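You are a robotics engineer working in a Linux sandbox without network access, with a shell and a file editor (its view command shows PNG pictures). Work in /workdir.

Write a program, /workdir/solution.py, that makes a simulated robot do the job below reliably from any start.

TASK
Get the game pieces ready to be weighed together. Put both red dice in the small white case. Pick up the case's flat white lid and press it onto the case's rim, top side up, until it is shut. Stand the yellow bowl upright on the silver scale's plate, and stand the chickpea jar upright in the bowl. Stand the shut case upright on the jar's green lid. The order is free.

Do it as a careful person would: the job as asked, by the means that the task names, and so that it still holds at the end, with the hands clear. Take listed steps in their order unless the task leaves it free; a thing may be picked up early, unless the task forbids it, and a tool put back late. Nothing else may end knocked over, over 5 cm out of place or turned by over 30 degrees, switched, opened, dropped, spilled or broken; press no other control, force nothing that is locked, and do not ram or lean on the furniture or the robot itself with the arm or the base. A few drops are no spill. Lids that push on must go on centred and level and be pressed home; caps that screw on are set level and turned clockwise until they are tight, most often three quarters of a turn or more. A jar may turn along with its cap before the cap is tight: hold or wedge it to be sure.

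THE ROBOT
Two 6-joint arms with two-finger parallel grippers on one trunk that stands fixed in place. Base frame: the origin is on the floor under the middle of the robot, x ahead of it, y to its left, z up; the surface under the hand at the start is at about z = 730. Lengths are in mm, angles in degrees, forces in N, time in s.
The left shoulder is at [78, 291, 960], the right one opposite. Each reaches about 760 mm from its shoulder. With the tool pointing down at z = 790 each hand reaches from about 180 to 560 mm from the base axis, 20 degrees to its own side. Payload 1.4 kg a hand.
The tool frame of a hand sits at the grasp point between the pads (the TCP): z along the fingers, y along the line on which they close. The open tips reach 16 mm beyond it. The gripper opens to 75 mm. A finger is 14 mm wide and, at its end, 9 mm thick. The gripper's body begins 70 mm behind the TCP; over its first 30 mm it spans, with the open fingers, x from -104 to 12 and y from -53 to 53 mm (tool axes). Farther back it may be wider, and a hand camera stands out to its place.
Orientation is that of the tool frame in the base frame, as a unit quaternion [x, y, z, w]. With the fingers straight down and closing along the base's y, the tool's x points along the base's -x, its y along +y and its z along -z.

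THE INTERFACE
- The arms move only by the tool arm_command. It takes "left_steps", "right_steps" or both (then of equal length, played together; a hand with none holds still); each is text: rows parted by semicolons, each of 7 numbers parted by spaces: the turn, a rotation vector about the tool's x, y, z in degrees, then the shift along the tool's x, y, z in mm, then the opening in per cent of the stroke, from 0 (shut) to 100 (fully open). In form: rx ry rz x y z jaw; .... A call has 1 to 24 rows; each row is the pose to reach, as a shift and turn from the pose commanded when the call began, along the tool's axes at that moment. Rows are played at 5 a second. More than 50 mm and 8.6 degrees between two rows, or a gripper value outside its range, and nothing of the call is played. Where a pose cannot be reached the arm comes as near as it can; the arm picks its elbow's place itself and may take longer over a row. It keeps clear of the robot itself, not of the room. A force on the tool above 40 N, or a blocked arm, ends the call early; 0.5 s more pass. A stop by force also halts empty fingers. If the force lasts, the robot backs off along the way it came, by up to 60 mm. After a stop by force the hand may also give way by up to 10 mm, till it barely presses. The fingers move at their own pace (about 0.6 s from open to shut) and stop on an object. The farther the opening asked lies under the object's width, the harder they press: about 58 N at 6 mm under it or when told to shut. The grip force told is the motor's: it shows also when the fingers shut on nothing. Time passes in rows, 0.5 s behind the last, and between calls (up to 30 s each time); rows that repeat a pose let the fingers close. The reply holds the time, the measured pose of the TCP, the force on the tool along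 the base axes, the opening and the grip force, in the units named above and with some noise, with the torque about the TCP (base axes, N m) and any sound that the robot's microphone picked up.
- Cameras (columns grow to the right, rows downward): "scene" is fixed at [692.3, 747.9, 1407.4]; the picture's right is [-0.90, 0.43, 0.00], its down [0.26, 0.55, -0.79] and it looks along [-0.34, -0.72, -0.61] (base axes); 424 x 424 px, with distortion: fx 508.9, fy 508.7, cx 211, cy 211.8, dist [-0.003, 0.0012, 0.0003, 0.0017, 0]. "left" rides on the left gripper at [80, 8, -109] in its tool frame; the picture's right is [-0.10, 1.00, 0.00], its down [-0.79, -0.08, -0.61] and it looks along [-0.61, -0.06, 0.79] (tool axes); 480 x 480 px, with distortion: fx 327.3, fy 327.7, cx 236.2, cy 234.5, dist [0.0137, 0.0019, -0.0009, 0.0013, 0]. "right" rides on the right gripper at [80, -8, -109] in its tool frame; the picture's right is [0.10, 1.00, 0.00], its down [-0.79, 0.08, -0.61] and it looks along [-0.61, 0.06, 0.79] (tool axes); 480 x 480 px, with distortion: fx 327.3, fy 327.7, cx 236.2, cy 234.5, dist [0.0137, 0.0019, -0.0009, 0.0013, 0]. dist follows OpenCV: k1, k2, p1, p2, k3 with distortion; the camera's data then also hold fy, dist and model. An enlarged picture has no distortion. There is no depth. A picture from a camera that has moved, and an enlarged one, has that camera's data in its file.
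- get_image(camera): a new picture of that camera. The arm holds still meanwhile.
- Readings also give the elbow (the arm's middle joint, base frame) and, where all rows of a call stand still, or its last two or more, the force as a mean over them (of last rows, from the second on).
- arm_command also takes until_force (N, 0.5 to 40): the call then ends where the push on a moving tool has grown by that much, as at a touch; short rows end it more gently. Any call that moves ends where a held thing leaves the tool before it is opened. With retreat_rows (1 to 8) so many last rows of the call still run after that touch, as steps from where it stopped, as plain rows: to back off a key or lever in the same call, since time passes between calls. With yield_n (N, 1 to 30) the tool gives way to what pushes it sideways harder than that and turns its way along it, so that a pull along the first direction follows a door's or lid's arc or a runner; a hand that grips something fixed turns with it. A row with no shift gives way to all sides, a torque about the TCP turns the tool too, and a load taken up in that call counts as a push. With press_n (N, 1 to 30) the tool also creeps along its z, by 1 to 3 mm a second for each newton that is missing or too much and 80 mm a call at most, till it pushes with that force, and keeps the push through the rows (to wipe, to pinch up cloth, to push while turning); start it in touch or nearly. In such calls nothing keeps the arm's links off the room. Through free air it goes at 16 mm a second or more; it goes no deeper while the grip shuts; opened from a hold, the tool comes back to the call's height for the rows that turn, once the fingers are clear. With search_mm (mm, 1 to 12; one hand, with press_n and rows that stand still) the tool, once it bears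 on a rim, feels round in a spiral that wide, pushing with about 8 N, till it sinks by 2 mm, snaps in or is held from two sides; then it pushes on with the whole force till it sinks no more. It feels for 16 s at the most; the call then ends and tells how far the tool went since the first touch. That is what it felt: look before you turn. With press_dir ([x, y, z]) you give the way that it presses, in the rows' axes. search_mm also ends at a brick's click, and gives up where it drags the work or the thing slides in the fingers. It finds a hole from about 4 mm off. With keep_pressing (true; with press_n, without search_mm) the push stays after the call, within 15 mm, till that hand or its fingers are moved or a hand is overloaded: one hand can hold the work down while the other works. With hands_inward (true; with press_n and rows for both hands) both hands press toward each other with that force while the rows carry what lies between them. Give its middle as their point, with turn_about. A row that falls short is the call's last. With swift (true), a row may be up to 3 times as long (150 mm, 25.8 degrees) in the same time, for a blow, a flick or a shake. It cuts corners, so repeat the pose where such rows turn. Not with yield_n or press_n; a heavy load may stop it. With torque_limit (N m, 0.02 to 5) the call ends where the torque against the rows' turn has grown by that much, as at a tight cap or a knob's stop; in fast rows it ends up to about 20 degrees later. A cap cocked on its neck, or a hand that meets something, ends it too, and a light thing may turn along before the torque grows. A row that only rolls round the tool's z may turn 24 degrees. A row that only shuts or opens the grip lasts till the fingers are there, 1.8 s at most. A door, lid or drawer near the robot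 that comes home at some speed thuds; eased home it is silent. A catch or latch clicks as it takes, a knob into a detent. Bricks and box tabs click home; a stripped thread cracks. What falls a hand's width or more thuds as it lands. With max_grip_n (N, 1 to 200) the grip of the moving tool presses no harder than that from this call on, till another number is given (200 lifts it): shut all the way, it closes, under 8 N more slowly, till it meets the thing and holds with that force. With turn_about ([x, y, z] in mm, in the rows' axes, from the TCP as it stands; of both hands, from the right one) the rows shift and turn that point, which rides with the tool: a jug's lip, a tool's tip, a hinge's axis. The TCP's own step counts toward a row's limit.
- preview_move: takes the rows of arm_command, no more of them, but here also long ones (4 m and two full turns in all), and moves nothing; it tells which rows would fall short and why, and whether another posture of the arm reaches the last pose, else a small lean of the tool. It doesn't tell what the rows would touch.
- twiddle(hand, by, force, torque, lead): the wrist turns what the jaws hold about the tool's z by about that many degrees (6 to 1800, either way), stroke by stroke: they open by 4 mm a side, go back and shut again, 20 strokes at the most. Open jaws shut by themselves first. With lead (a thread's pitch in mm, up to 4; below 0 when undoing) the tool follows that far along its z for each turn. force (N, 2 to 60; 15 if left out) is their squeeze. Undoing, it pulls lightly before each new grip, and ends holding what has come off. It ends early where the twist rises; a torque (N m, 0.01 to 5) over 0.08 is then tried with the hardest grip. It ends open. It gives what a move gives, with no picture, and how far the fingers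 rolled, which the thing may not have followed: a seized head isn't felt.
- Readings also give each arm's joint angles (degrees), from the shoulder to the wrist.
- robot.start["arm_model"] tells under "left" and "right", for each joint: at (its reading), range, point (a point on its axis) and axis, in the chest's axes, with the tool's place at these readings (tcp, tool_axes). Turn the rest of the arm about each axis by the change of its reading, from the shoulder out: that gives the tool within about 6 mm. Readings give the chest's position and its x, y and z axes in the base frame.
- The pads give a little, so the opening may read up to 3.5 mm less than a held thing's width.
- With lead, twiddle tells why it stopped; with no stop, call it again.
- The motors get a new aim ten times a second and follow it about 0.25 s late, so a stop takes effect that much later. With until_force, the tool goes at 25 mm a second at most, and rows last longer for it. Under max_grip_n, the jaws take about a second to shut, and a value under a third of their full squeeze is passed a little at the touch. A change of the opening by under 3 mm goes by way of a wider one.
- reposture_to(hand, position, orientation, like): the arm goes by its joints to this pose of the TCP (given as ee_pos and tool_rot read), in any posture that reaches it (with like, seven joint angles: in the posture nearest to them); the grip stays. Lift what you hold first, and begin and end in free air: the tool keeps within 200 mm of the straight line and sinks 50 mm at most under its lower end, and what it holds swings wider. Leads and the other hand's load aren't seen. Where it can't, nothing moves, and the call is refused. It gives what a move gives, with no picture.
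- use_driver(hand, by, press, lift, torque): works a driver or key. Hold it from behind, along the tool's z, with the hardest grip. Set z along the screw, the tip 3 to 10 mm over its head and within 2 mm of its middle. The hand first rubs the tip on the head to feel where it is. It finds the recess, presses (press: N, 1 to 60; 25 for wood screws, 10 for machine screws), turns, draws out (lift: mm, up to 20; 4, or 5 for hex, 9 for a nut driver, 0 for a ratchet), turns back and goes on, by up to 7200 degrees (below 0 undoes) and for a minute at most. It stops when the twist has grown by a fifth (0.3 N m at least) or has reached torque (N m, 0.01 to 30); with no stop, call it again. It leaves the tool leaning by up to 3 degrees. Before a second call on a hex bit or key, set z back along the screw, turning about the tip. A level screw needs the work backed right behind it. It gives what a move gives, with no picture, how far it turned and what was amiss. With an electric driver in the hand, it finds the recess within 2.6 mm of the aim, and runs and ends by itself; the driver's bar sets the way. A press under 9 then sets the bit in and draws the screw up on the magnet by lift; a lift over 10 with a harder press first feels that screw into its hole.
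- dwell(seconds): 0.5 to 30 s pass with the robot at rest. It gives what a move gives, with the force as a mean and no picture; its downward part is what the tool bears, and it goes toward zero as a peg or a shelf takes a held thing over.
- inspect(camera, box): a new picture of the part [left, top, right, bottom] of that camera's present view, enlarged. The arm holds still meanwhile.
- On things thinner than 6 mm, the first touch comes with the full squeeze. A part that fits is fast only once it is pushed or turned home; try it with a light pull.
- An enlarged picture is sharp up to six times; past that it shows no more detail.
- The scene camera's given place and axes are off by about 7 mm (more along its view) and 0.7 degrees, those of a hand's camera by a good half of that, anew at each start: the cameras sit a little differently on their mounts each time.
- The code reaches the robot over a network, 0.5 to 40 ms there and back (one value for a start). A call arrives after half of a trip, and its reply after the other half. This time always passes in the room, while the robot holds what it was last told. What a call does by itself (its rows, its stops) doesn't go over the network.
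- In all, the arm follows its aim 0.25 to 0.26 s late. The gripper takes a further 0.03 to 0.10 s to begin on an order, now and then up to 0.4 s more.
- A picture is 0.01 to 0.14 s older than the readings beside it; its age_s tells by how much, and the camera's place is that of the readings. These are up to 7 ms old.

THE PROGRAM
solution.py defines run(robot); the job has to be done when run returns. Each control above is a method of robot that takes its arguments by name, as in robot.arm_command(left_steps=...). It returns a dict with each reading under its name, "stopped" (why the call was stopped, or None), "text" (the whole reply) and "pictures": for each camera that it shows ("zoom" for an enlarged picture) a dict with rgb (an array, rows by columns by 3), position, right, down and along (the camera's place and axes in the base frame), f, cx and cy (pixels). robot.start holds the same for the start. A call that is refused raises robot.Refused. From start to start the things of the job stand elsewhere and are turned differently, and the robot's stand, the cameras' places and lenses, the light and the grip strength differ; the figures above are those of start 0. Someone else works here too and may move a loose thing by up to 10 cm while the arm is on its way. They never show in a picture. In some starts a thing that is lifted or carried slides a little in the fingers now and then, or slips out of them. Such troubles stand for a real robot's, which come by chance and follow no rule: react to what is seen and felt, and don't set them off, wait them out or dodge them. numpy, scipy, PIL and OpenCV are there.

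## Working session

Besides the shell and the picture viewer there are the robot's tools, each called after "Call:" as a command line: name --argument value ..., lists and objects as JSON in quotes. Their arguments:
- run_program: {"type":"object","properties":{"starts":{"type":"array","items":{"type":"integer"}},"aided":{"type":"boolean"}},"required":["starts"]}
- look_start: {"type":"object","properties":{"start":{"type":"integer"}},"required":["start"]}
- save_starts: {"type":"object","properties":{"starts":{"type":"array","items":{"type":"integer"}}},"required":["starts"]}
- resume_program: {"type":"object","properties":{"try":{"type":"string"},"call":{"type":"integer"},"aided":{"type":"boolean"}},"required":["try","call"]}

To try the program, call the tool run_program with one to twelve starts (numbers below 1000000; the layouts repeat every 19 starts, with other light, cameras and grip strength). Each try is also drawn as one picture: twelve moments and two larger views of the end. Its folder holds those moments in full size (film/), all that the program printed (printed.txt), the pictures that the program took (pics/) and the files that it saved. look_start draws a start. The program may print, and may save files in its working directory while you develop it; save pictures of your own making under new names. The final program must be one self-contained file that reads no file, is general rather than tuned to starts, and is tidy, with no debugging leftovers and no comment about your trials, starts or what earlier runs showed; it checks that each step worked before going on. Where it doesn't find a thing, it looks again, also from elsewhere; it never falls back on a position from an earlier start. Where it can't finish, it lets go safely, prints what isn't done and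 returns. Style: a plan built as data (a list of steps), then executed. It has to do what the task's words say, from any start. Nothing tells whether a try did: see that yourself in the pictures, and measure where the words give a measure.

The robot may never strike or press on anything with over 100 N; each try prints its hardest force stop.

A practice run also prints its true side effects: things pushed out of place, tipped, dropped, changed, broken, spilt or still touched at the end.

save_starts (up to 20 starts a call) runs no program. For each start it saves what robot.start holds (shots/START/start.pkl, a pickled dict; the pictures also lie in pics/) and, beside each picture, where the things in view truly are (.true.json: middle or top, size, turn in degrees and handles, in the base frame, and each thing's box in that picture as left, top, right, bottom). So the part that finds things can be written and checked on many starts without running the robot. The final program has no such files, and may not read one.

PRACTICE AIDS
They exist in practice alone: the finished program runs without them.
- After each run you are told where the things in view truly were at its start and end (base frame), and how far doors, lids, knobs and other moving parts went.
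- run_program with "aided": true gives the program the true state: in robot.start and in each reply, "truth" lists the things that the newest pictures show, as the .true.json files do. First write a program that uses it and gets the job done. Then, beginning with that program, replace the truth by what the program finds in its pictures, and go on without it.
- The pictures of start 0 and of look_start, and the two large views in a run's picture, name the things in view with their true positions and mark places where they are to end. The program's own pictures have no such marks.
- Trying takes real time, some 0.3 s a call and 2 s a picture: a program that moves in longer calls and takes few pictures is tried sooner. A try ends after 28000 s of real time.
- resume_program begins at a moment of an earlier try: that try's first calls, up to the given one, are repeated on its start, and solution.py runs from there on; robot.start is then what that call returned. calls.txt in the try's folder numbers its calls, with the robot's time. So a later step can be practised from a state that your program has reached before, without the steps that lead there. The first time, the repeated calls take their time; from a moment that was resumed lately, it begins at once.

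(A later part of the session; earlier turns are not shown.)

```bash
cd /workdir; ls; ls runs | tail -15; head -60 runs/032_start149/debug.txt | cut -c1-200; wc -l src/*.py
```

```text
dev
pics
runs
shots
solution.py
src
start0
tab.py
031_start139
031_start140
031_start141
032_start142
032_start143
032_start144
032_start145
032_start146
032_start147
032_start148
032_start149
032_start150
032_start151
032_start153
032_start157
   #-1 s 
   #0 s search bowl+0.83/1.0/2
found bowl scene [ 463.4 -321.   730. ]
   #1 s search jar+0.79/1.0/6
found jar scene [558.3 162.9 730. ]
   #2 s search scale-0.41/1.0/-1 search scale-0.49/1.0/-1
   #3 s search scale-0.34/1.0/-1 search scale-0.38/1.0/-1
   #4 s search scale-0.36/1.0/-1 search scale-0.35/1.0/-1
   #5 s search case+0.72/1.0/7
found case scene [438.4 982.9 730. ]
   #6 s search lid-0.52/1.0/-1
   #7 s search lid-0.16/1.0/-1
   #8 s search die 1+1.00/1.0/10 search die 1-0.57/1.0/-1 search die 1+1.00/1.0/4 search die 1+1.00/1.0/1
found die 1 scene [428.7 -57.5 730. ]
   #9 s search die 2+0.94/1.0/11 search die 2-0.59/1.0/-1 search die 2+0.96/1.0/3 search die 2+0.96/1.0/2
found die 2 scene [217.7 -22.3 730. ]
   #10 s bowl+0.83/1.0/4 jar+0.69/1.0/3 case+0.76/1.0/1
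   #11 s search scale-0.33/1.0/-1 search scale-0.48/1.0/-1
   #12 s search scale-0.34/1.0/-1 search scale-0.40/1.0/-1
   #13 s search scale-0.37/1.0/-1 search scale-0.39/1.0/-1
   #14 s search lid-0.54/1.0/-1
   #15 s search lid-0.17/1.0/-1
   #16 l jar+0.84/0.3/5 die 2+0.93/1.0/13
   #17 l search scale-0.52/0.7/-1 search scale-0.50/0.5/-1
   #18 l search lid+0.69/1.0/4
found lid left [438.   52.4 730. ]
   #19 r bowl+0.72/0.8/4 jar+0.71/0.3/1 lid+0.88/1.0/3 die 1+0.95/1.0/3
   #20 r search scale-0.65/0.7/-1 search scale-0.40/0.9/-1
   #21 r search scale+0.99/0.3/5 search scale-0.40/0.9/-1
found scale right [ 578.  -113.2  730. ]
   #22 l jar+0.84/0.4/5 lid+0.77/1.0/2 die 2+1.00/1.0/5 scale+0.62/0.4/4
   #23 r bowl+0.69/0.8/1 lid+0.88/1.0/2 die 1+0.95/1.0/2 scale+0.97/0.3/1
   #24 s bowl+0.86/1.0/2 jar+0.66/1.0/4 case+0.81/1.0/1 lid+0.70/1.0/1 scale+0.81/1.0/3
put the first die in the case
  trouble: no grip takes the die 1 to the case
   #25 s bowl+0.84/1.0/1 jar+0.65/1.0/3 case+0.76/1.0/1 lid+0.70/1.0/1 scale+0.81/1.0/2
put the second die in the case
  trouble: no grip takes the die 2 to the case
   #26 s bowl+0.86/1.0/1 jar+0.64/1.0/3 case+0.76/1.0/1 lid+0.71/1.0/0 scale+0.81/1.0/2
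stand the bowl on the scale
pick bowl right [394.4 -15.2 780.6   0.5  16.6  29.8   4.5]
   #27 r bowl+0.85/0.9/3
   #28 r bowl-0.00/0.8/-1
   #29 r bowl-0.00/0.8/-1 (again)-0.00/0.8/-1
   #30 s bowl-0.00/0.6/-1 (again)-0.02/0.6/-1
  trouble: the bowl is not where it was
   #31 s jar+0.64/1.0/3 case+0.81/1.0/0 lid+0.71/1.0/0 scale+0.82/1.0/2
   #32 r 
   #33 r bowl-0.00/0.9/-1 (again)-0.00/0.9/-1
   #34 r search bowl+0.83/0.5/18
found bowl right [ 384.8 -292.7  730. ]
stand the bowl on the scale
pick bowl right [311.9  13.  780.6   3.4 -16.6  29.8  -4.5]
   #35 r bowl+0.85/0.8/1 die 1+0.76/1.0/1
   #36 r bowl+0.92/0.7/0 die 1+0.68/0.5/1
  at grasp [-0.9 -0.7  0.5  0.   0.   0. ] [-1.8  0.4  2.1]
  width 2.6
   #37 r bowl+0.80/0.4/8 die 1+0.68/0.5/1
   #38 r bowl+0.83/0.5/1 lid+0.99/0.5/4 scale+0.92/0.8/1
   #39 s bowl+0.81/0.9/16 scale+0.85/0.6/2
   142 src/10_geometry.py
    97 src/20_shapes.py
   273 src/30_vision.py
    88 src/40_chain.py
   293 src/50_belief.py
   284 src/60_arm.py
   198 src/70_eyes.py
    51 src/75_grips.py
   419 src/80_job.py
   162 src/90_plan.py
  2007 total
```

```bash
cd /workdir; cat src/80_job.py
```

```text
# ---------------------------------------------------------------- the job

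THINGS = {"bowl": "bowl", "jar": "jar", "scale": "scale", "case": "case", "lid": "lid", "die 1": "die", "die 2": "die"}
MASSES = {"bowl": 0.2, "jar": 0.35}
STAND_OFF = 45
STRAINS = ((40, 0), (32, 15), (22, 50))          # the least bend of the elbow, and what so little costs
FREE_IN_GRIP, GRIP_DOUBT = [1, 0, 1, 0, 1, 0], [2, 1, 2.5, 2.5, 3, 4]          # in tool axes
LOOSE_LID_DOUBT = [3, 3, 2, 4, 4, 2]
# Where a hand goes to look about: reach, bearing, azimuth (both toward its own side) and pitch.
OUTLOOKS = [(270, -10, -15, 70), (270, 10, 20, 88), (270, -25, -70, 88), (270, 20, 55, 70), (400, 0, 0, 75),
            (400, -20, -50, 70)]
# A place for a thing: what it stands on (None for the table), the poses on that which will do, and
# how high above them the thing is brought in.
Seat = namedtuple("Seat", "support frames rise")


def turned_seats(place, step):
    return [upright(place, yaw) for yaw in range(0, 360, step)]


class Job:
    """Finds, fetches and sets down the things."""

    def __init__(self, robot):
        self.belief = Belief(robot.start, THINGS)
        self.eyes = Eyes(robot, self.belief)
        self.arms = {side: Arm(robot, self.belief, side) for side in SIDES}
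        self.working, self.grasp, self.ground, self.failed = None, None, [], []
        self.heights, self.packed, self.unfound = dict.fromkeys(THINGS, TABLE), set(), set()

    # ---- finding things

    def park(self, arm):
        sign = SIDES[arm.side]
        arm.travel(tool_pose([260, 440 * sign, CLEAR_HEIGHT], 30 * sign, 80))

    def use(self, arm):
        """Makes way for one arm."""
        for other in self.arms.values():
            if other is not arm and self.working in (None, other):
                other.rise()
                self.park(other)
        self.working = arm

    def outlooks(self):
        """Yields new pictures from all cameras, then from one place after another."""
        first = [self.working.side] if self.working else []
        for camera in dict.fromkeys([*first, "scene", *SIDES]):
            yield self.eyes.picture(camera)
        carrier = next((arm for arm in self.arms.values() if arm.load), None)
        for arm in self.arms.values():
            arm.rise()
            if arm is carrier:
                arm.travel(arm.framed(np.r_[380, 30 * SIDES[arm.side], arm.polar(arm.pose())[2], 0,
                                            arm.polar(arm.pose())[4:]]))
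            else:
                self.park(arm)
        yield self.eyes.picture("scene")
        for arm in sorted(self.arms.values(), key=lambda arm: arm is carrier):
            if arm is carrier:
                self.put_away()
            sign = SIDES[arm.side]
            for reach, bearing, azimuth, pitch in OUTLOOKS:
                self.working = self.working if carrier else arm
                place = arm.framed(np.r_[reach, bearing * sign, CLEAR_HEIGHT, 0, 0, 0, 0])[:3, 3]
                arm.travel(tool_pose(place, azimuth * sign, pitch))
                yield self.eyes.picture(arm.side)
            self.park(arm)

    def survey(self):
        """Finds all the things, and ties the hands' cameras to them."""
        self.find(THINGS, itertools.chain([self.eyes.views["scene"]], self.outlooks()))
        for side in SIDES:
            self.eyes.look(side)

    def review(self):
        """Checks the things against a new picture of the scene, and finds again any that has moved or is lost."""
        belief, picture = self.belief, self.eyes.picture("scene")
        for name, verdict in self.eyes.study(picture, belief.known()).items():
            if verdict == 0 and not belief.things[name].holder and not self.eyes.look("scene", name).get(name):
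                saved = belief.snapshot()
                belief.forget(name)
                if not self.discover(name, picture):
                    belief.restore(saved)
        debug.stale()
        self.find([name for name in THINGS if name not in self.unfound])

    def discover(self, name, picture):
        if not (self.eyes.recall(name, picture)
                or any(self.eyes.search(name, picture, height) for height in {TABLE, self.heights[name]})):
            return False
        thing, place = self.belief.things[name], self.belief.pose(name)[:3, 3]
        if thing.last is not None and norm(place - thing.last[:3, 3]) < 5:
            thing.plausible = max(0.85 * thing.plausible, 0.3)          # it was there, but hard to see
        self.heights[name] = place[2] if tilt(self.belief.pose(name)) < 3 else TABLE
        self.ground.append(place[:2])
        self.unfound.discard(name)
        debug("found", name, picture.camera, self.belief.pose(name)[:3, 3])
        return True

    def find(self, names, outlooks=None):
        """Searches for those of the things whose place is not known."""
        missing = [name for name in names if name and name not in self.belief.known() and name not in self.packed]
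        outlooks = outlooks or self.outlooks()
        while missing:
            picture = next(outlooks, None)
            if picture is None:
                self.unfound.update(missing)
                raise Missing("can't find the " + " and the ".join(missing))
            self.eyes.study(picture, self.belief.known())
            missing = [name for name in missing if not self.discover(name, picture)]

    def lose(self, name):
        self.belief.forget(name)
        raise Trouble(f"the {name} is not where it was")

    def glance(self, name, *others):
        """The working hand's verdict on a thing; where that is in doubt, the scene camera has a say."""
        verdict = self.eyes.look(self.working.side, name, *others)[name]
        second = None if verdict else self.eyes.look("scene", name, *others).get(name)
        return verdict if second is None else second

    # ---- choosing an arm and a grip

    def goals(self, seat):
        support = self.belief.pose(seat.support) if seat.support else np.eye(4)
        return [support @ frame for frame in seat.frames]

    def placings(self, arm, local, seat):
        """The hand's poses that bring a thing, held at `local`, to a seat; the easiest first."""
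        grip, result = inverse(local), []
        for k, goal in enumerate(self.goals(seat)):
            hand = goal @ grip
            if abs(hand[2, 1] - grip[2, 1]) < 0.12:
                result.append((arm.awkwardness(hand) + tilt(seat.frames[k]) / 2, k, hand))
        return sorted(result, key=lambda placing: placing[:2])

    def misgivings(self, name, arm, grasp):
        """A cost on grips like those that have failed on this thing."""
        return 30 * sum(norm(twist_between(grasp.frame, frame)[3:]) < 25
                        for thing, side, frame in self.failed if (thing, side) == (name, arm.side))

    def choose(self, name, frame, seat):
        """The easiest arm and grip that take a thing from a pose to a seat, or None."""
        grasps = LYING_GRASPS if lies(frame) else GRASPS[self.belief.things[name].kind]
        picks = [(grasp.cost + arm.awkwardness(frame @ grasp.frame) + self.misgivings(name, arm, grasp), arm, grasp)
                 for arm in self.arms.values() for grasp in grasps]
        picks = sorted((pick for pick in picks if pick[0] < 130), key=lambda pick: pick[0])
        rooms = {opening: [Room(self.belief, opening, None, skip) for skip in ([name], [name, seat.support])]
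                 for opening in {grasp.opening for grasp in grasps}}
        best = (np.inf, None)
        for (bend, strain), (cost, arm, grasp) in itertools.product(STRAINS, picks):
            cost += strain
            if cost < best[0]:
                hand, (here, there) = frame @ grasp.frame, rooms[grasp.opening]
                start, *way = (backed(hand, grasp.way, part * (grasp.depth + STAND_OFF)) for part in (1, 0, 0.7, 0.35))
                if not all(arm.reaches(stop, bend) for stop in (start, *way, shifted(hand, 30 * UP))):
                    continue
                gap = min(here.gap(hand, 10), here.gap(start, 10))
                cost += 6 * max(0, 6 - gap) if gap > -2 else np.inf
                eye = apply(start, self.belief.mounts[arm.side][:3, 3])
                cost += 60 * screened(BEAM_HULL, eye, frame[None, :3, 3], -5)[0]
                for more, _, end in self.placings(arm, inverse(grasp.frame), seat)[:10] if cost < best[0] else ():
                    if cost + more < best[0] and arm.can_place(end, seat.rise, there, bend):
                        best = (cost + more, (arm, grasp))
        return best[1]

    def rests(self, name):
        """Yields free seats on the table, among the places where things have been seen to stand."""
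        shape, outline = self.belief.things[name].shape, ConvexHull(self.ground, qhull_options="QJ").equations
        others, lying = Room(self.belief, 0, None, [name]), lies(self.belief.pose(name))
        radius = 55 if lying else shape.radius
        places = [np.array([x, y, TABLE]) for x in range(280, 640, 20) for y in range(-460, 480, 20)]
        taken = []
        for place in sorted(places, key=lambda p: norm(p[:2] - [400 if lying else 460, 0])):
            if (outline[:, :2] @ place[:2] + outline[:, 2]).max() < 10 - radius / 2 \
                    and all(norm(place - other) > 60 for other in taken) \
                    and others.clearance(place + circle(radius, 10, steps=16), 0) > 20 \
                    and others.clearance(place + circle(radius / 2, 10, steps=8), 0) > 20:
                taken.append(place)
                if lying:
                    yield from (Seat(None, [upright(place, yaw) @ LYING], 35) for yaw in range(0, 360, 60))
                elif not shape.period:
                    yield Seat(None, turned_seats(place, 10), 35)
                for yaw in range(0, shape.period, 45):
                    yield Seat(None, [upright(place, yaw + more) for more in range(0, 360, shape.period)], 35)

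    # ---- fetching and setting down

    def fetch(self, name, seat):
        """Gets a thing into a hand that can bring it to a seat, by way of the table if need be."""
        if self.belief.things[name].holder:
            return
        self.put_away()
        choice = self.choose(name, self.belief.pose(name), seat)
        if choice is None:
            for rest in self.rests(name):
                first = self.choose(name, self.goals(rest)[0], seat) and self.choose(name, self.belief.pose(name), rest)
                if first:
                    self.pick(name, *first)
                    self.set_down(rest)
                    raise Trouble(f"the {name} needed another grip")
            raise Blocked(f"no grip takes the {name} to the {seat.support}")
        self.pick(name, *choice)

    def approach(self, name, arm, grasp):
        """Brings the open fingers round a thing, looking at it on the way. The grip counts as failed until it holds."""
        belief = self.belief
        debug("pick", name, arm.side, arm.polar(belief.pose(name) @ grasp.frame))
        self.use(arm)
        self.grasp = grasp

        def goal(distance):
            return backed(belief.pose(name) @ grasp.frame, grasp.way, distance)

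        def aim():
            if self.glance(name) == 0:
                self.failed.pop()
                self.lose(name)

        self.failed.append((name, arm.side, grasp.frame))
        arm.grip(grasp.opening)
        arm.travel(self.vantage(name, goal(grasp.depth + STAND_OFF), 0.55))
        aim()
        if norm(arm.miss(goal(grasp.depth + STAND_OFF))[:3]) > 35:
            arm.travel(goal(grasp.depth + STAND_OFF))
        arm.settle(goal(grasp.depth + 14), 3, 12)
        aim()
        arm.settle(goal(grasp.depth + 12), 2)
        arm.settle(goal(0), 1.5, 6)
        debug("  at grasp", arm.miss(goal(0)), arm.force)
        debug.truth(name)
        if name == "lid" and self.heights[name] < TABLE + 30:
            arm.bear(BEARING)
        if norm(arm.miss(goal(0))[:3]) > 9:
            raise Trouble(f"the fingers did not get round the {name}")
        if arm.force[2] > BEARING and grasp.depth < 20:
            belief.touch(arm.side, self.heights[name])
        if arm.force[2] > 3:
            arm.lift_off()

    def pick(self, name, arm, grasp):
        belief = self.belief
        self.approach(name, arm, grasp)
        arm.grip(0)
        debug("  width", arm.width())
        if not arm.holds(grasp.width):
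            self.lose(name)
        planned = inverse(grasp.frame)
        slid = twist_between(planned, inverse(arm.pose()) @ belief.pose(name)) * FREE_IN_GRIP
        belief.put(name, arm.pose() @ nudged(planned, slid), GRIP_DOUBT, arm.side)
        arm.load, belief.payloads[arm.side] = name, MASSES.get(name, 0.0)
        lifted = shifted(arm.pose(), 35 * UP)
        arm.settle(lifted, 5)
        self.eyes.look(arm.side, name)
        debug.truth(name)
        if not arm.holds(grasp.width):
            raise Trouble(f"the {name} slipped out")
        self.failed.pop()

    def vantage(self, name, around, enough):
        """A pose near another, with the same lean, from which the hand's camera sees enough of a thing."""
        belief, arm, saved = self.belief, self.working, self.belief.snapshot()
        ahead = turn(UP * (heading(around[:3, 1]) - 90))
        shifts = [ahead @ [-back, side, up] for back in (0, 50, 100, 150) for side in (0, 55, -55, 110, -110)
                  for up in (0, 45)]
        best, room = (-1, around), arm.room()
        for shift in sorted(shifts, key=norm):
            frame, cost = shifted(around, shift), norm(shift) / 800
            if best[0] < enough - cost and (not shift.any() or arm.reaches(frame) and room.gap(frame) > 15):
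                belief.suppose(arm.side, frame)
                merit = min(belief.share(self.eyes.views[arm.side], name), enough) - cost
                best = max(best, (merit, frame), key=lambda b: b[0])
        belief.restore(saved)
        return best[1]

    def bring(self, seat):
        """Carries the held thing over a seat; gives a function for the hand's pose some mm above it."""
        belief, arm = self.belief, self.working
        name = arm.load

        def local():
            return inverse(arm.pose()) @ belief.pose(name)

        room = Room(belief, arm.width(), None, [seat.support])
        way = next((k for bend, angle in ((32, 0), (22, 0), (15, 0), (15, 4))
                    for _, k, hand in self.placings(arm, local(), seat)
                    if arm.can_place(arm.leant(hand, angle), seat.rise, room, bend)), None)
        if way is None:
            self.failed.append((name, arm.side, self.grasp.frame))
            self.put_away()
            raise Trouble(f"the {name} can't get there as it is held")

        def goal(height):
            return shifted(self.goals(seat)[way] @ inverse(local()), UP * height)

        if seat.support:
            enough = 0.95 if belief.things[seat.support].kind in FINE else 0.6
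            arm.travel(self.vantage(seat.support, goal(seat.rise), enough))
            if not self.glance(seat.support, name):
                self.lose(seat.support)
        arm.travel(goal(seat.rise))
        return goal

    def home_in(self, goal, seat, height, tolerance):
        """Settles the held thing some mm over its seat, by a fresh look at both."""
        arm = self.working
        names = [name for name in (seat.support, arm.load) if name]
        arm.settle(goal(height + 3), 2.5)
        verdicts = {**self.eyes.look("scene", *names), **{
            name: verdict for name, verdict in self.eyes.look(arm.side, *names).items() if verdict is not None}}
        if not arm.holds(self.grasp.width):
            raise Trouble(f"the {arm.load} slipped out")
        if verdicts.get(seat.support) == 0 and not self.eyes.look("scene", seat.support).get(seat.support):
            arm.settle(goal(seat.rise), 5)
            self.lose(seat.support)
        arm.settle(goal(height), tolerance)
        debug.truth(*names)

    def let_go(self, opening):
        """Opens the hand, and gives the name and pose of what it held."""
        arm = self.working
        name, frame = arm.load, self.belief.pose(arm.load)
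        arm.load, self.belief.payloads[arm.side] = None, 0.0
        self.belief.forget(name)
        arm.grip(opening)
        return name, frame

    def withdraw(self):
        arm, grasp = self.working, self.grasp
        start = arm.pose()
        arm.settle(backed(start, grasp.way, grasp.depth + 8), 6, 7)
        arm.settle(backed(start, grasp.way, grasp.depth + STAND_OFF), 15, 20)

    def set_down(self, seat):
        """Stands the held thing on a seat and draws the hand back."""
        arm, goal = self.working, self.bring(seat)
        self.home_in(goal, seat, 16, 1.5)
        arm.lower(goal(0))
        borne = arm.bear(3)
        debug.truth(arm.load)
        if not borne or abs(arm.miss(goal(0))[2]) > 12:
            arm.settle(goal(seat.rise), 5)
            if seat.support and not borne:
                self.lose(seat.support)
            raise Trouble(f"the {arm.load} did not come down where it should")
        arm.relax()
        name, frame = self.let_go(self.grasp.opening)
        if lies(frame):
            self.belief.put(name, frame, ON_ITS_SIDE[0].doubt)
        else:
            self.heights[name] = self.goals(seat)[0][2, 3]
            self.belief.put(name, upright([*frame[:2, 3], self.heights[name]], heading(frame[:3, 0])), 4 * STANDING)
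        self.withdraw()
        debug.truth(name)

    def put_away(self):
        """Stands whatever is held on any free part of the table."""
        arm = self.working
        if arm is None or not arm.load:
            return None
        local, room = inverse(arm.pose()) @ self.belief.pose(arm.load), Room(self.belief, arm.width())
        for rest in self.rests(arm.load):
            if any(arm.can_place(hand, rest.rise, room, 30) for _, _, hand in self.placings(arm, local, rest)):
                return self.set_down(rest)
        raise Trouble(f"there is no room for the {arm.load}")

    def unload(self):
        """Lowers what could not be put away straight down until it is borne, and lets it go there."""
        arm = self.working
        if arm and arm.load:
            arm.lower(shifted(arm.pose(), UP * (TABLE - self.belief.pose(arm.load)[2, 3])))
            if not (arm.bear(3) or arm.bear(3)):
                raise Trouble(f"nothing would bear the {arm.load}")
            arm.relax()
            self.let_go(self.grasp.opening)
            self.withdraw()

    def reopen(self, arm):
        """Takes note that the lid has come off: it lies loose on the rim, or is all that the hand still holds."""
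        belief, held = self.belief, arm.load == "case"
        self.packed.remove("lid")
        belief.things["case"].kind = "case"
        if "case" in belief.known():
            frame = shifted(belief.pose("case"), UP * (LID_SEAT + 2))
            belief.put("lid", frame, LOOSE_LID_DOUBT, arm.side if held else None)
            self.heights["lid"] = frame[2, 3]
        if held:
            arm.load = "lid"
            belief.forget("case")

    def recover(self):
        """Frees an empty hand from wherever it was stopped."""
        arm = self.working
        if arm and "pop" in arm.heard:
            arm.heard.clear()
            if "lid" in self.packed:
                self.reopen(arm)
        if arm is None or arm.load and arm.holds(self.grasp.width):
            return
        arm.relax()
        if arm.load:
            name, frame = self.let_go(arm.width())
            self.heights[name] = self.eyes.landed(name, upright([*frame[:2, 3], TABLE], 0), UP)[2, 3]
        if arm.pose()[2, 3] < CLEAR_HEIGHT - 20:
            arm.grip(self.grasp.opening)
            self.withdraw()

    def confirm(self, name, support):
        """Sights a thing on its support, free to lean; it counts as lost if no camera shows it there."""
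        belief, arm = self.belief, self.working
        belief.loosen(name, [2, 2, 1.5, 3, 3, 2])
        seen = self.eyes.look(arm.side, support, name)[name]
        seen = self.eyes.look("scene", support, name).get(name) or seen
        if not seen:
            arm.travel(self.vantage(name, shifted(arm.pose(), 30 * UP), 0.6))
            seen = self.eyes.look(arm.side, support, name)[name]
        if not seen:
            self.lose(name)
```

```bash
cd /workdir; cat src/70_eyes.py; cat src/90_plan.py
```

```text
# ---------------------------------------------------------------- looking

Posture = namedtuple("Posture", "frame doubt")
UPRIGHT, LEANING = Posture(np.eye(4), (5, 5, 0.01, 0.01, 0.01, 9)), Posture(np.eye(4), (12, 12, 8, 10, 10, 9))
ON_ITS_SIDE = [Posture(upright([0, 0, 0], yaw) @ LYING, (10, 10, 2, 1, 1, 9)) for yaw in (0, 180)]
POSTURES = {"bowl": [UPRIGHT, LEANING], "jar": [UPRIGHT, *ON_ITS_SIDE, LEANING]}
# What a thing may come to stand on: its height and its half sides.
TOPS = {"jar": (JAR_HEIGHT, [25, 25]), "bowl": (BOWL_FLOOR, [30, 30]), "scale": (SCALE_HEIGHT, [85, 110])}
FINE = ("die", "lid", "case")
FINGERS_SEEN = 0.7
RIVAL_YAWS = {"die": (0, 22, 45, 67), "scale": (0, 180)}
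BY_LOOKS = ["bowl", "jar", "shut case", "case", "lid", "die", "scale"]
SUSPICION = {**dict.fromkeys(BY_LOOKS, 1), "die": 0.5, "scale": 0.5}          # what a miss says against the camera
PROOF = defaultdict(lambda: CERTAIN, scale=STRIKING)          # the quality that a fit needs far from any known place
Reading = namedtuple("Reading", "verdicts merit places snapshot")
HELD_DRIFT = np.array([0.7, 0.2, 0.7, 0.3, 1.0, 0.3])
HELD_SLIDE = np.array([6, 1, 6, 2, 10, 2])


class Eyes:
    """Takes pictures and feeds them to the belief."""

    def __init__(self, robot, belief):
        self.robot, self.belief = robot, belief
        self.views = {camera: Picture(camera, data) for camera, data in robot.start["pictures"].items()}
        self.unsure = {side for side in SIDES if not belief.sight(self.views[side], side, FINGERS_SEEN)}

    def develop(self, camera, data):
        """Makes a picture of a reply; a hand camera's place in it is the arm's newest reading."""
        picture = Picture(camera, data)
        if camera in SIDES:
            self.belief.readings[camera] = picture.given @ inverse(self.belief.mounts[camera])
        return picture

    def picture(self, camera):
        """A new picture; a hand's camera whose mount is still unsure is tied to its fingers by it."""
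        picture = self.views[camera] = self.develop(camera, self.robot.get_image(camera=camera)["pictures"][camera])
        if camera in self.unsure and self.belief.sight(picture, camera, FINGERS_SEEN):
            self.unsure.remove(camera)
        return picture

    def close_up(self, camera, names, margin=25):
        """An enlarged picture of the place where some things are thought to be, if that is in view."""
        view, into, corners = self.views[camera], inverse(self.belief.camera(camera)[0]), []
        for name in names:
            shape = self.belief.things[name].shape
            seen = apply(into @ self.belief.pose(name), UP * shape.height / 2)
            middle = view.project(seen)
            if seen[2] > 40 and 0 < middle.min() and middle.max() < view.size:
                radius = (np.hypot(shape.radius, shape.height / 2) + margin) * view.focus[0] / seen[2]
                corners += [middle - radius, middle + radius]
        if not corners:
            return None
        low, high = np.min(corners, 0), np.max(corners, 0)
        side = int(np.clip((high - low).max(), view.size / 6, view.size - 2))
        left, top = np.clip((low + high - side) / 2, 0, view.size - side).astype(int).tolist()
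        reply = self.robot.inspect(camera=camera, box=[left, top, left + side, top + side])
        return self.develop(camera, reply["pictures"]["zoom"])

    def recognise(self, picture, name, lenient):
        """Sights a thing; if lenient, it allows for a nudge or a slide in the fingers where that fails."""
        belief, held = self.belief, self.belief.things[name].holder
        belief.loosen(name, HELD_DRIFT if held else 0.25 * STANDING)
        vague = picture.camera in SIDES and belief.vagueness(picture.camera, name) > 8
        verdict = belief.sight(picture, name, PROOF[name] if vague else belief.things[name].plausible)
        debug.note(name, verdict)
        if verdict == 0 and lenient:
            saved = belief.snapshot()
            belief.loosen(name, HELD_SLIDE if held else 7 * STANDING)
            verdict = belief.sight(picture, name, PROOF[name])
            debug.note("(again)", verdict)
            if not verdict:
                belief.restore(saved)
        return verdict

    def interpret(self, picture, names, lenient):
        """Sights things one after another; gives the verdicts, their merit and what follows from them."""
        belief = self.belief
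        verdicts = {name: self.recognise(picture, name, lenient) for name in names}
        debug.flush(picture)
        view = inverse(belief.camera(picture.camera)[0])
        return Reading(verdicts, sum(verdict - 0.4 for verdict in verdicts.values() if verdict is not None),
                       {name: (view @ belief.pose(name))[:2, 3] for name in names}, belief.snapshot())

    def study(self, picture, names, lenient=False):
        """Sights things in a picture, the most striking first; gives each one's verdict.

        One wrong fit misleads a hand's camera on all the rest. So where it misses something, each thing in view
        is tried as the first, also with the arm's errors unlearnt. Such a reading is kept if it explains more,
        and has a missed thing clearly elsewhere.
        """
        belief, camera, saved = self.belief, picture.camera, self.belief.snapshot()
        names = sorted(names, key=lambda name: BY_LOOKS.index(belief.things[name].kind))
        best = plain = self.interpret(picture, names, lenient)
        in_view = [name for name in names if plain.verdicts[name] is not None and not belief.things[name].holder]
        missed = [name for name in in_view if not plain.verdicts[name]]
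        if camera in SIDES and len(in_view) > 1 and sum(SUSPICION[belief.things[name].kind] for name in missed) >= 1:
            for afresh, first in itertools.product((False, True), in_view):
                belief.restore(saved)
                if afresh:
                    belief.unlearn(camera)
                elif first == in_view[0] or belief.vagueness(camera, first) < 4:
                    continue
                other = self.interpret(picture, list(dict.fromkeys([first, *names])), lenient)
                found = [name for name in in_view if other.verdicts[name]]
                elsewhere = any(norm(other.places[name] - plain.places[name]) > 8 for name in found if name in missed)
                if elsewhere and len(found) > 1 and other.merit > best.merit + 0.5 * afresh:
                    best = other
                    debug("   ^ better", afresh)
                    if found == in_view:
                        break
            belief.restore(best.snapshot)
        return best.verdicts

    def examine(self, camera, names):
        closer = self.close_up(camera, names)
        return self.study(closer, names, lenient=True) if closer else {}

    def look(self, camera, *wanted):
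        """Looks with one camera, and closer at small or missed things among the wanted; gives the verdicts."""
        belief = self.belief
        if camera not in SIDES:
            in_view = any(belief.share(self.views[camera], name) > 0.3 for name in wanted)
            return self.examine(camera, wanted) if in_view else {}
        verdicts = self.study(self.picture(camera), belief.known())
        doubtful = [name for name in wanted
                    if verdicts[name] == 0 or verdicts[name] and belief.things[name].kind in FINE]
        for name, verdict in self.examine(camera, doubtful).items():
            verdicts[name] = verdict or verdicts[name]
        return verdicts

    def crowded(self, name, frame):
        """Whether another thing already stands at a place."""
        belief = self.belief
        for other in set(belief.standing()) - {name}:
            offset = (belief.pose(other) - frame)[:3, 3]
            radii = belief.things[name].shape.radius + belief.things[other].shape.radius
            if abs(offset[2]) < 5 and norm(offset[:2]) < radii / 2 + 12:
                return True
        return False

    def landed(self, name, frame, way):
        """A pose on the table, moved along an upward way onto the first thing that would bear it there."""
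        belief = self.belief
        for support, (top, half) in TOPS.items():
            if support != name and support in belief.standing() and tilt(belief.pose(support)) < 10:
                rise = belief.pose(support)[2, 3] + top - frame[2, 3]
                raised = shifted(frame, way * rise / way[2])
                if rise > 3 and (np.abs((inverse(belief.pose(support)) @ raised)[:2, 3]) < half).all():
                    return raised
        return frame

    def recall(self, name, picture):
        """Whether a lost thing shows where it last stood after all."""
        belief, last = self.belief, self.belief.things[name].last
        if last is None or self.crowded(name, last):
            return False
        saved = belief.snapshot()
        belief.put(name, last, 2 * STANDING)
        if belief.share(picture, name) > 0.5 and self.examine(picture.camera, [name]).get(name):
            return True
        belief.restore(saved)
        return False

    def guesses(self, name, picture, height):
        """Yields poses at which a picture may show a thing, each with its posture."""
        belief, kind = self.belief, self.belief.things[name].kind
        eye, screens = belief.camera(picture.camera)[0], belief.screens(picture.camera, name)
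        for posture in POSTURES.get(kind, [UPRIGHT]):
            for frame in red_spots(picture, eye, height) if kind == "die" \
                    else candidates(picture, SHAPES[kind], eye, height, screens, posture):
                middle = apply(frame @ posture.frame, UP * SHAPES[kind].height / 2)
                frame = self.landed(name, frame, eye[:3, 3] - middle)
                if posture is not UPRIGHT or not self.crowded(name, frame):
                    yield frame @ posture.frame, posture

    def search(self, name, picture, height):
        """Looks for a thing all over a picture; a find counts only if a close-up bears it out."""
        belief, camera, saved = self.belief, picture.camera, self.belief.snapshot()
        for guess, posture in self.guesses(name, picture, height):
            belief.spot(name, camera, guess, posture.doubt)
            closer, trials = self.close_up(camera, [name], 20), []
            for yaw in RIVAL_YAWS.get(belief.things[name].kind, (0,)) if closer else ():
                belief.restore(saved)
                belief.spot(name, camera, guess @ upright([0, 0, 0], yaw), posture.doubt)
                if posture is not UPRIGHT:
                    belief.sight(picture, name)
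                    belief.loosen(name, np.divide(posture.doubt, 5))
                quality = belief.sight(closer, name, PROOF[name]) or 0
                trials.append((quality - max(0, 0.7 - belief.share(closer, name)) / 2, belief.snapshot()))
                debug.note(f"search {name}", quality)
            merit, state = max(trials, key=lambda trial: trial[0], default=(0, saved))
            debug.flush(picture)
            if merit >= CERTAIN:
                belief.restore(state)
                return True
            belief.restore(saved)
        return False
# ---------------------------------------------------------------- the steps

# Where a thing is to stand on its support, how high it is brought in, and how far off it may end.
Stand = namedtuple("Stand", "place rise leeway")
STANDS = {
    "bowl": Stand(PLATE_MIDDLE, 40, 44),
    "jar": Stand(UP * BOWL_FLOOR, 75, 12),
    "case": Stand(UP * JAR_HEIGHT, 32, 12),
}
LID_SHIFTS = [(0, 0), (1.2, 0), (-1.2, 0), (0, 1.2), (0, -1.2), (2, 0), (-2, 0), (0, 0)]


def put_die_in(job, name, support):
    """Lets a die go just over the case's mouth, the fingers staying out of it; then it may lie nowhere else."""
    leans = [np.zeros(3)] + [axis * lean for axis in np.eye(3)[:2] for lean in (-30, -15, 15, 30)]
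    seat = Seat(support, [frame @ pose(turn(lean)) @ pose(None, -8 * UP) for lean in leans
                          for frame in turned_seats(UP * (CASE_HEIGHT + 10), 90)], 40)
    job.fetch(name, seat)
    arm, goal = job.working, job.bring(seat)
    job.home_in(goal, seat, 12, 1.5)
    arm.lower(goal(1))
    debug.truth(name, support)
    if norm(arm.miss(goal(0))[:2]) > 4 or not arm.holds(job.grasp.width):
        arm.settle(goal(25), 4)
        raise Trouble(f"the {name} is not over the case's mouth")
    job.packed.add(name)
    job.let_go(arm.width() + 6)
    arm.settle(shifted(arm.pose(), 50 * UP), 8, 10)
    if not job.eyes.look(arm.side, support)[support]:
        job.belief.forget(support)
    if any(job.discover(name, picture) for picture in (job.eyes.views[arm.side], job.eyes.picture("scene"))):
        job.packed.remove(name)
        raise Trouble(f"the {name} lies outside the case")
    debug.truth("die", "case")


def press_lid_on(job, name, support):
    """Sets the lid over the rim and presses until it snaps home, which it may still do as the hand lets up.

    A lid that catches on the rim rocks the case toward that side, so all further tries are aimed a little that way;
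    without a clear sign the tries go round that aim.
    """
    seat, middle, bias = Seat(support, turned_seats(UP * LID_SEAT, 180), 50), np.zeros(3), np.zeros(3)
    job.fetch(name, seat)
    arm, centred = job.working, job.bring(seat)

    def goal(height):
        return shifted(centred(height), bias)

    arm.heard.clear()
    arm.settle(goal(32), 2.5)
    for shift in LID_SHIFTS:
        job.eyes.look(arm.side, support, name)
        job.home_in(goal, seat, 18, 0.8)
        arm.lower(goal(2))
        arm.bear(14, "snap")
        debug.truth(name, support)
        axes = job.belief.pose(support)[:3, :2]
        rocked = -arm.miss(goal(0))[:3] @ axes[:, 1]
        debug("   rocked", round(rocked, 1), bias)
        if "snap" not in arm.heard:
            arm.relax()
        if "snap" not in arm.heard:
            arm.settle(goal(32), 2.5, 6)
        if "snap" in arm.heard:
            break
        middle += axes[:, 1] * np.clip(rocked / 3, -1.1, 1.1)
        bias[:] = middle + axes @ shift * (abs(rocked) < 2.2)
    else:
        raise Trouble("the lid did not snap home")
    arm.lower(goal(0))
    arm.bear(10)
    arm.relax()
    job.packed.add(name)
    job.belief.things[support].kind = "shut case"
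    job.belief.loosen(support, 2 * STANDING)
    job.let_go(job.grasp.opening)
    job.withdraw()
    debug.truth(name, support)
    if not job.eyes.look(arm.side, support)[support]:
        job.belief.forget(support)


def stand_on(job, name, support, shift=0):
    """Stands a thing upright on its support, and sees that it stays there."""
    stand = STANDS[name]
    seat = Seat(support, turned_seats(stand.place + shift, 10), stand.rise)
    job.fetch(name, seat)
    job.set_down(seat)
    job.confirm(name, support)
    debug("  stands", (inverse(job.belief.pose(support)) @ job.belief.pose(name))[:3, 3] - stand.place - shift, round(tilt(job.belief.pose(name)), 1))
    if not stands(job, name, support):
        raise Trouble(f"the {name} stands badly on the {support}")


def stand_on_plate(job, name, support):
    """Uses the plate's middle, or a place a little nearer where the stack would be at arm's length."""
    scale = job.belief.pose(support)
    back = min(((arm.chain.points[0] - apply(scale, PLATE_MIDDLE)) * [1, 1, 0] for arm in job.arms.values()), key=norm)
    stand_on(job, name, support, scale[:3, :3].T @ back / norm(back) * np.clip((norm(back) - 660) / 2, 0, 36))


def stands(job, name, support):
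    belief, stand = job.belief, STANDS[name]
    if not {name, support} <= set(belief.known()) or belief.things[name].holder:
        return False
    frame = inverse(belief.pose(support)) @ belief.pose(name)
    miss = frame[:3, 3] - stand.place
    return norm(miss[:2]) < stand.leeway and abs(miss[2]) < 9 and tilt(frame) < 6


def packed(job, name, _):
    return name in job.packed


Step = namedtuple("Step", "words action check thing support after")
PLAN = [
    Step("put the first die in the case", put_die_in, packed, "die 1", "case", ()),
    Step("put the second die in the case", put_die_in, packed, "die 2", "case", ()),
    Step("press the lid onto the case", press_lid_on, packed, "lid", "case", ("die 1", "die 2")),
    Step("stand the bowl on the scale", stand_on_plate, stands, "bowl", "scale", ()),
    Step("stand the jar in the bowl", stand_on, stands, "jar", "bowl", ("bowl",)),
    Step("stand the case on the jar", stand_on, stands, "case", "jar", ("lid", "bowl", "jar")),
]
ATTEMPTS = 6


def attempt(job, action, *arguments):
    """Runs an action and gives its trouble, of whatever kind; it leaves the hands fit to go on."""
    try:
        action(*arguments)
        return None
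    except Exception as trouble:
        print("  trouble:", trouble)
        debug.odd(trouble)
        if action != job.recover:
            attempt(job, job.recover)
        return trouble


def run(robot):
    job, queue, chances = Job(robot), list(PLAN), dict.fromkeys(PLAN, ATTEMPTS)
    attempt(job, job.survey)
    while True:
        attempt(job, job.review)
        done = {step.thing for step in PLAN if step.check(job, step.thing, step.support)}
        due = [step for step in queue if step.thing not in done and done.issuperset(step.after) and chances[step] > 0]
        if not due:
            break
        step = min(due, key=lambda step: bool(job.unfound & {step.thing, step.support}))
        print(step.words)
        trouble = attempt(job, job.find, [step.thing, step.support]) \
            or attempt(job, step.action, job, step.thing, step.support)
        chances[step] -= ATTEMPTS if isinstance(trouble, Missing) else 1
        if isinstance(trouble, Blocked):
            queue.sort(key=lambda other: other is step)
    attempt(job, job.put_away)
    attempt(job, job.unload)
    for arm in job.arms.values():
        attempt(job, job.park, arm)
    undone = [step.words for step in PLAN if step.thing not in done]
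    print("not done: " + "; ".join(undone) if undone else "the job is done")
```

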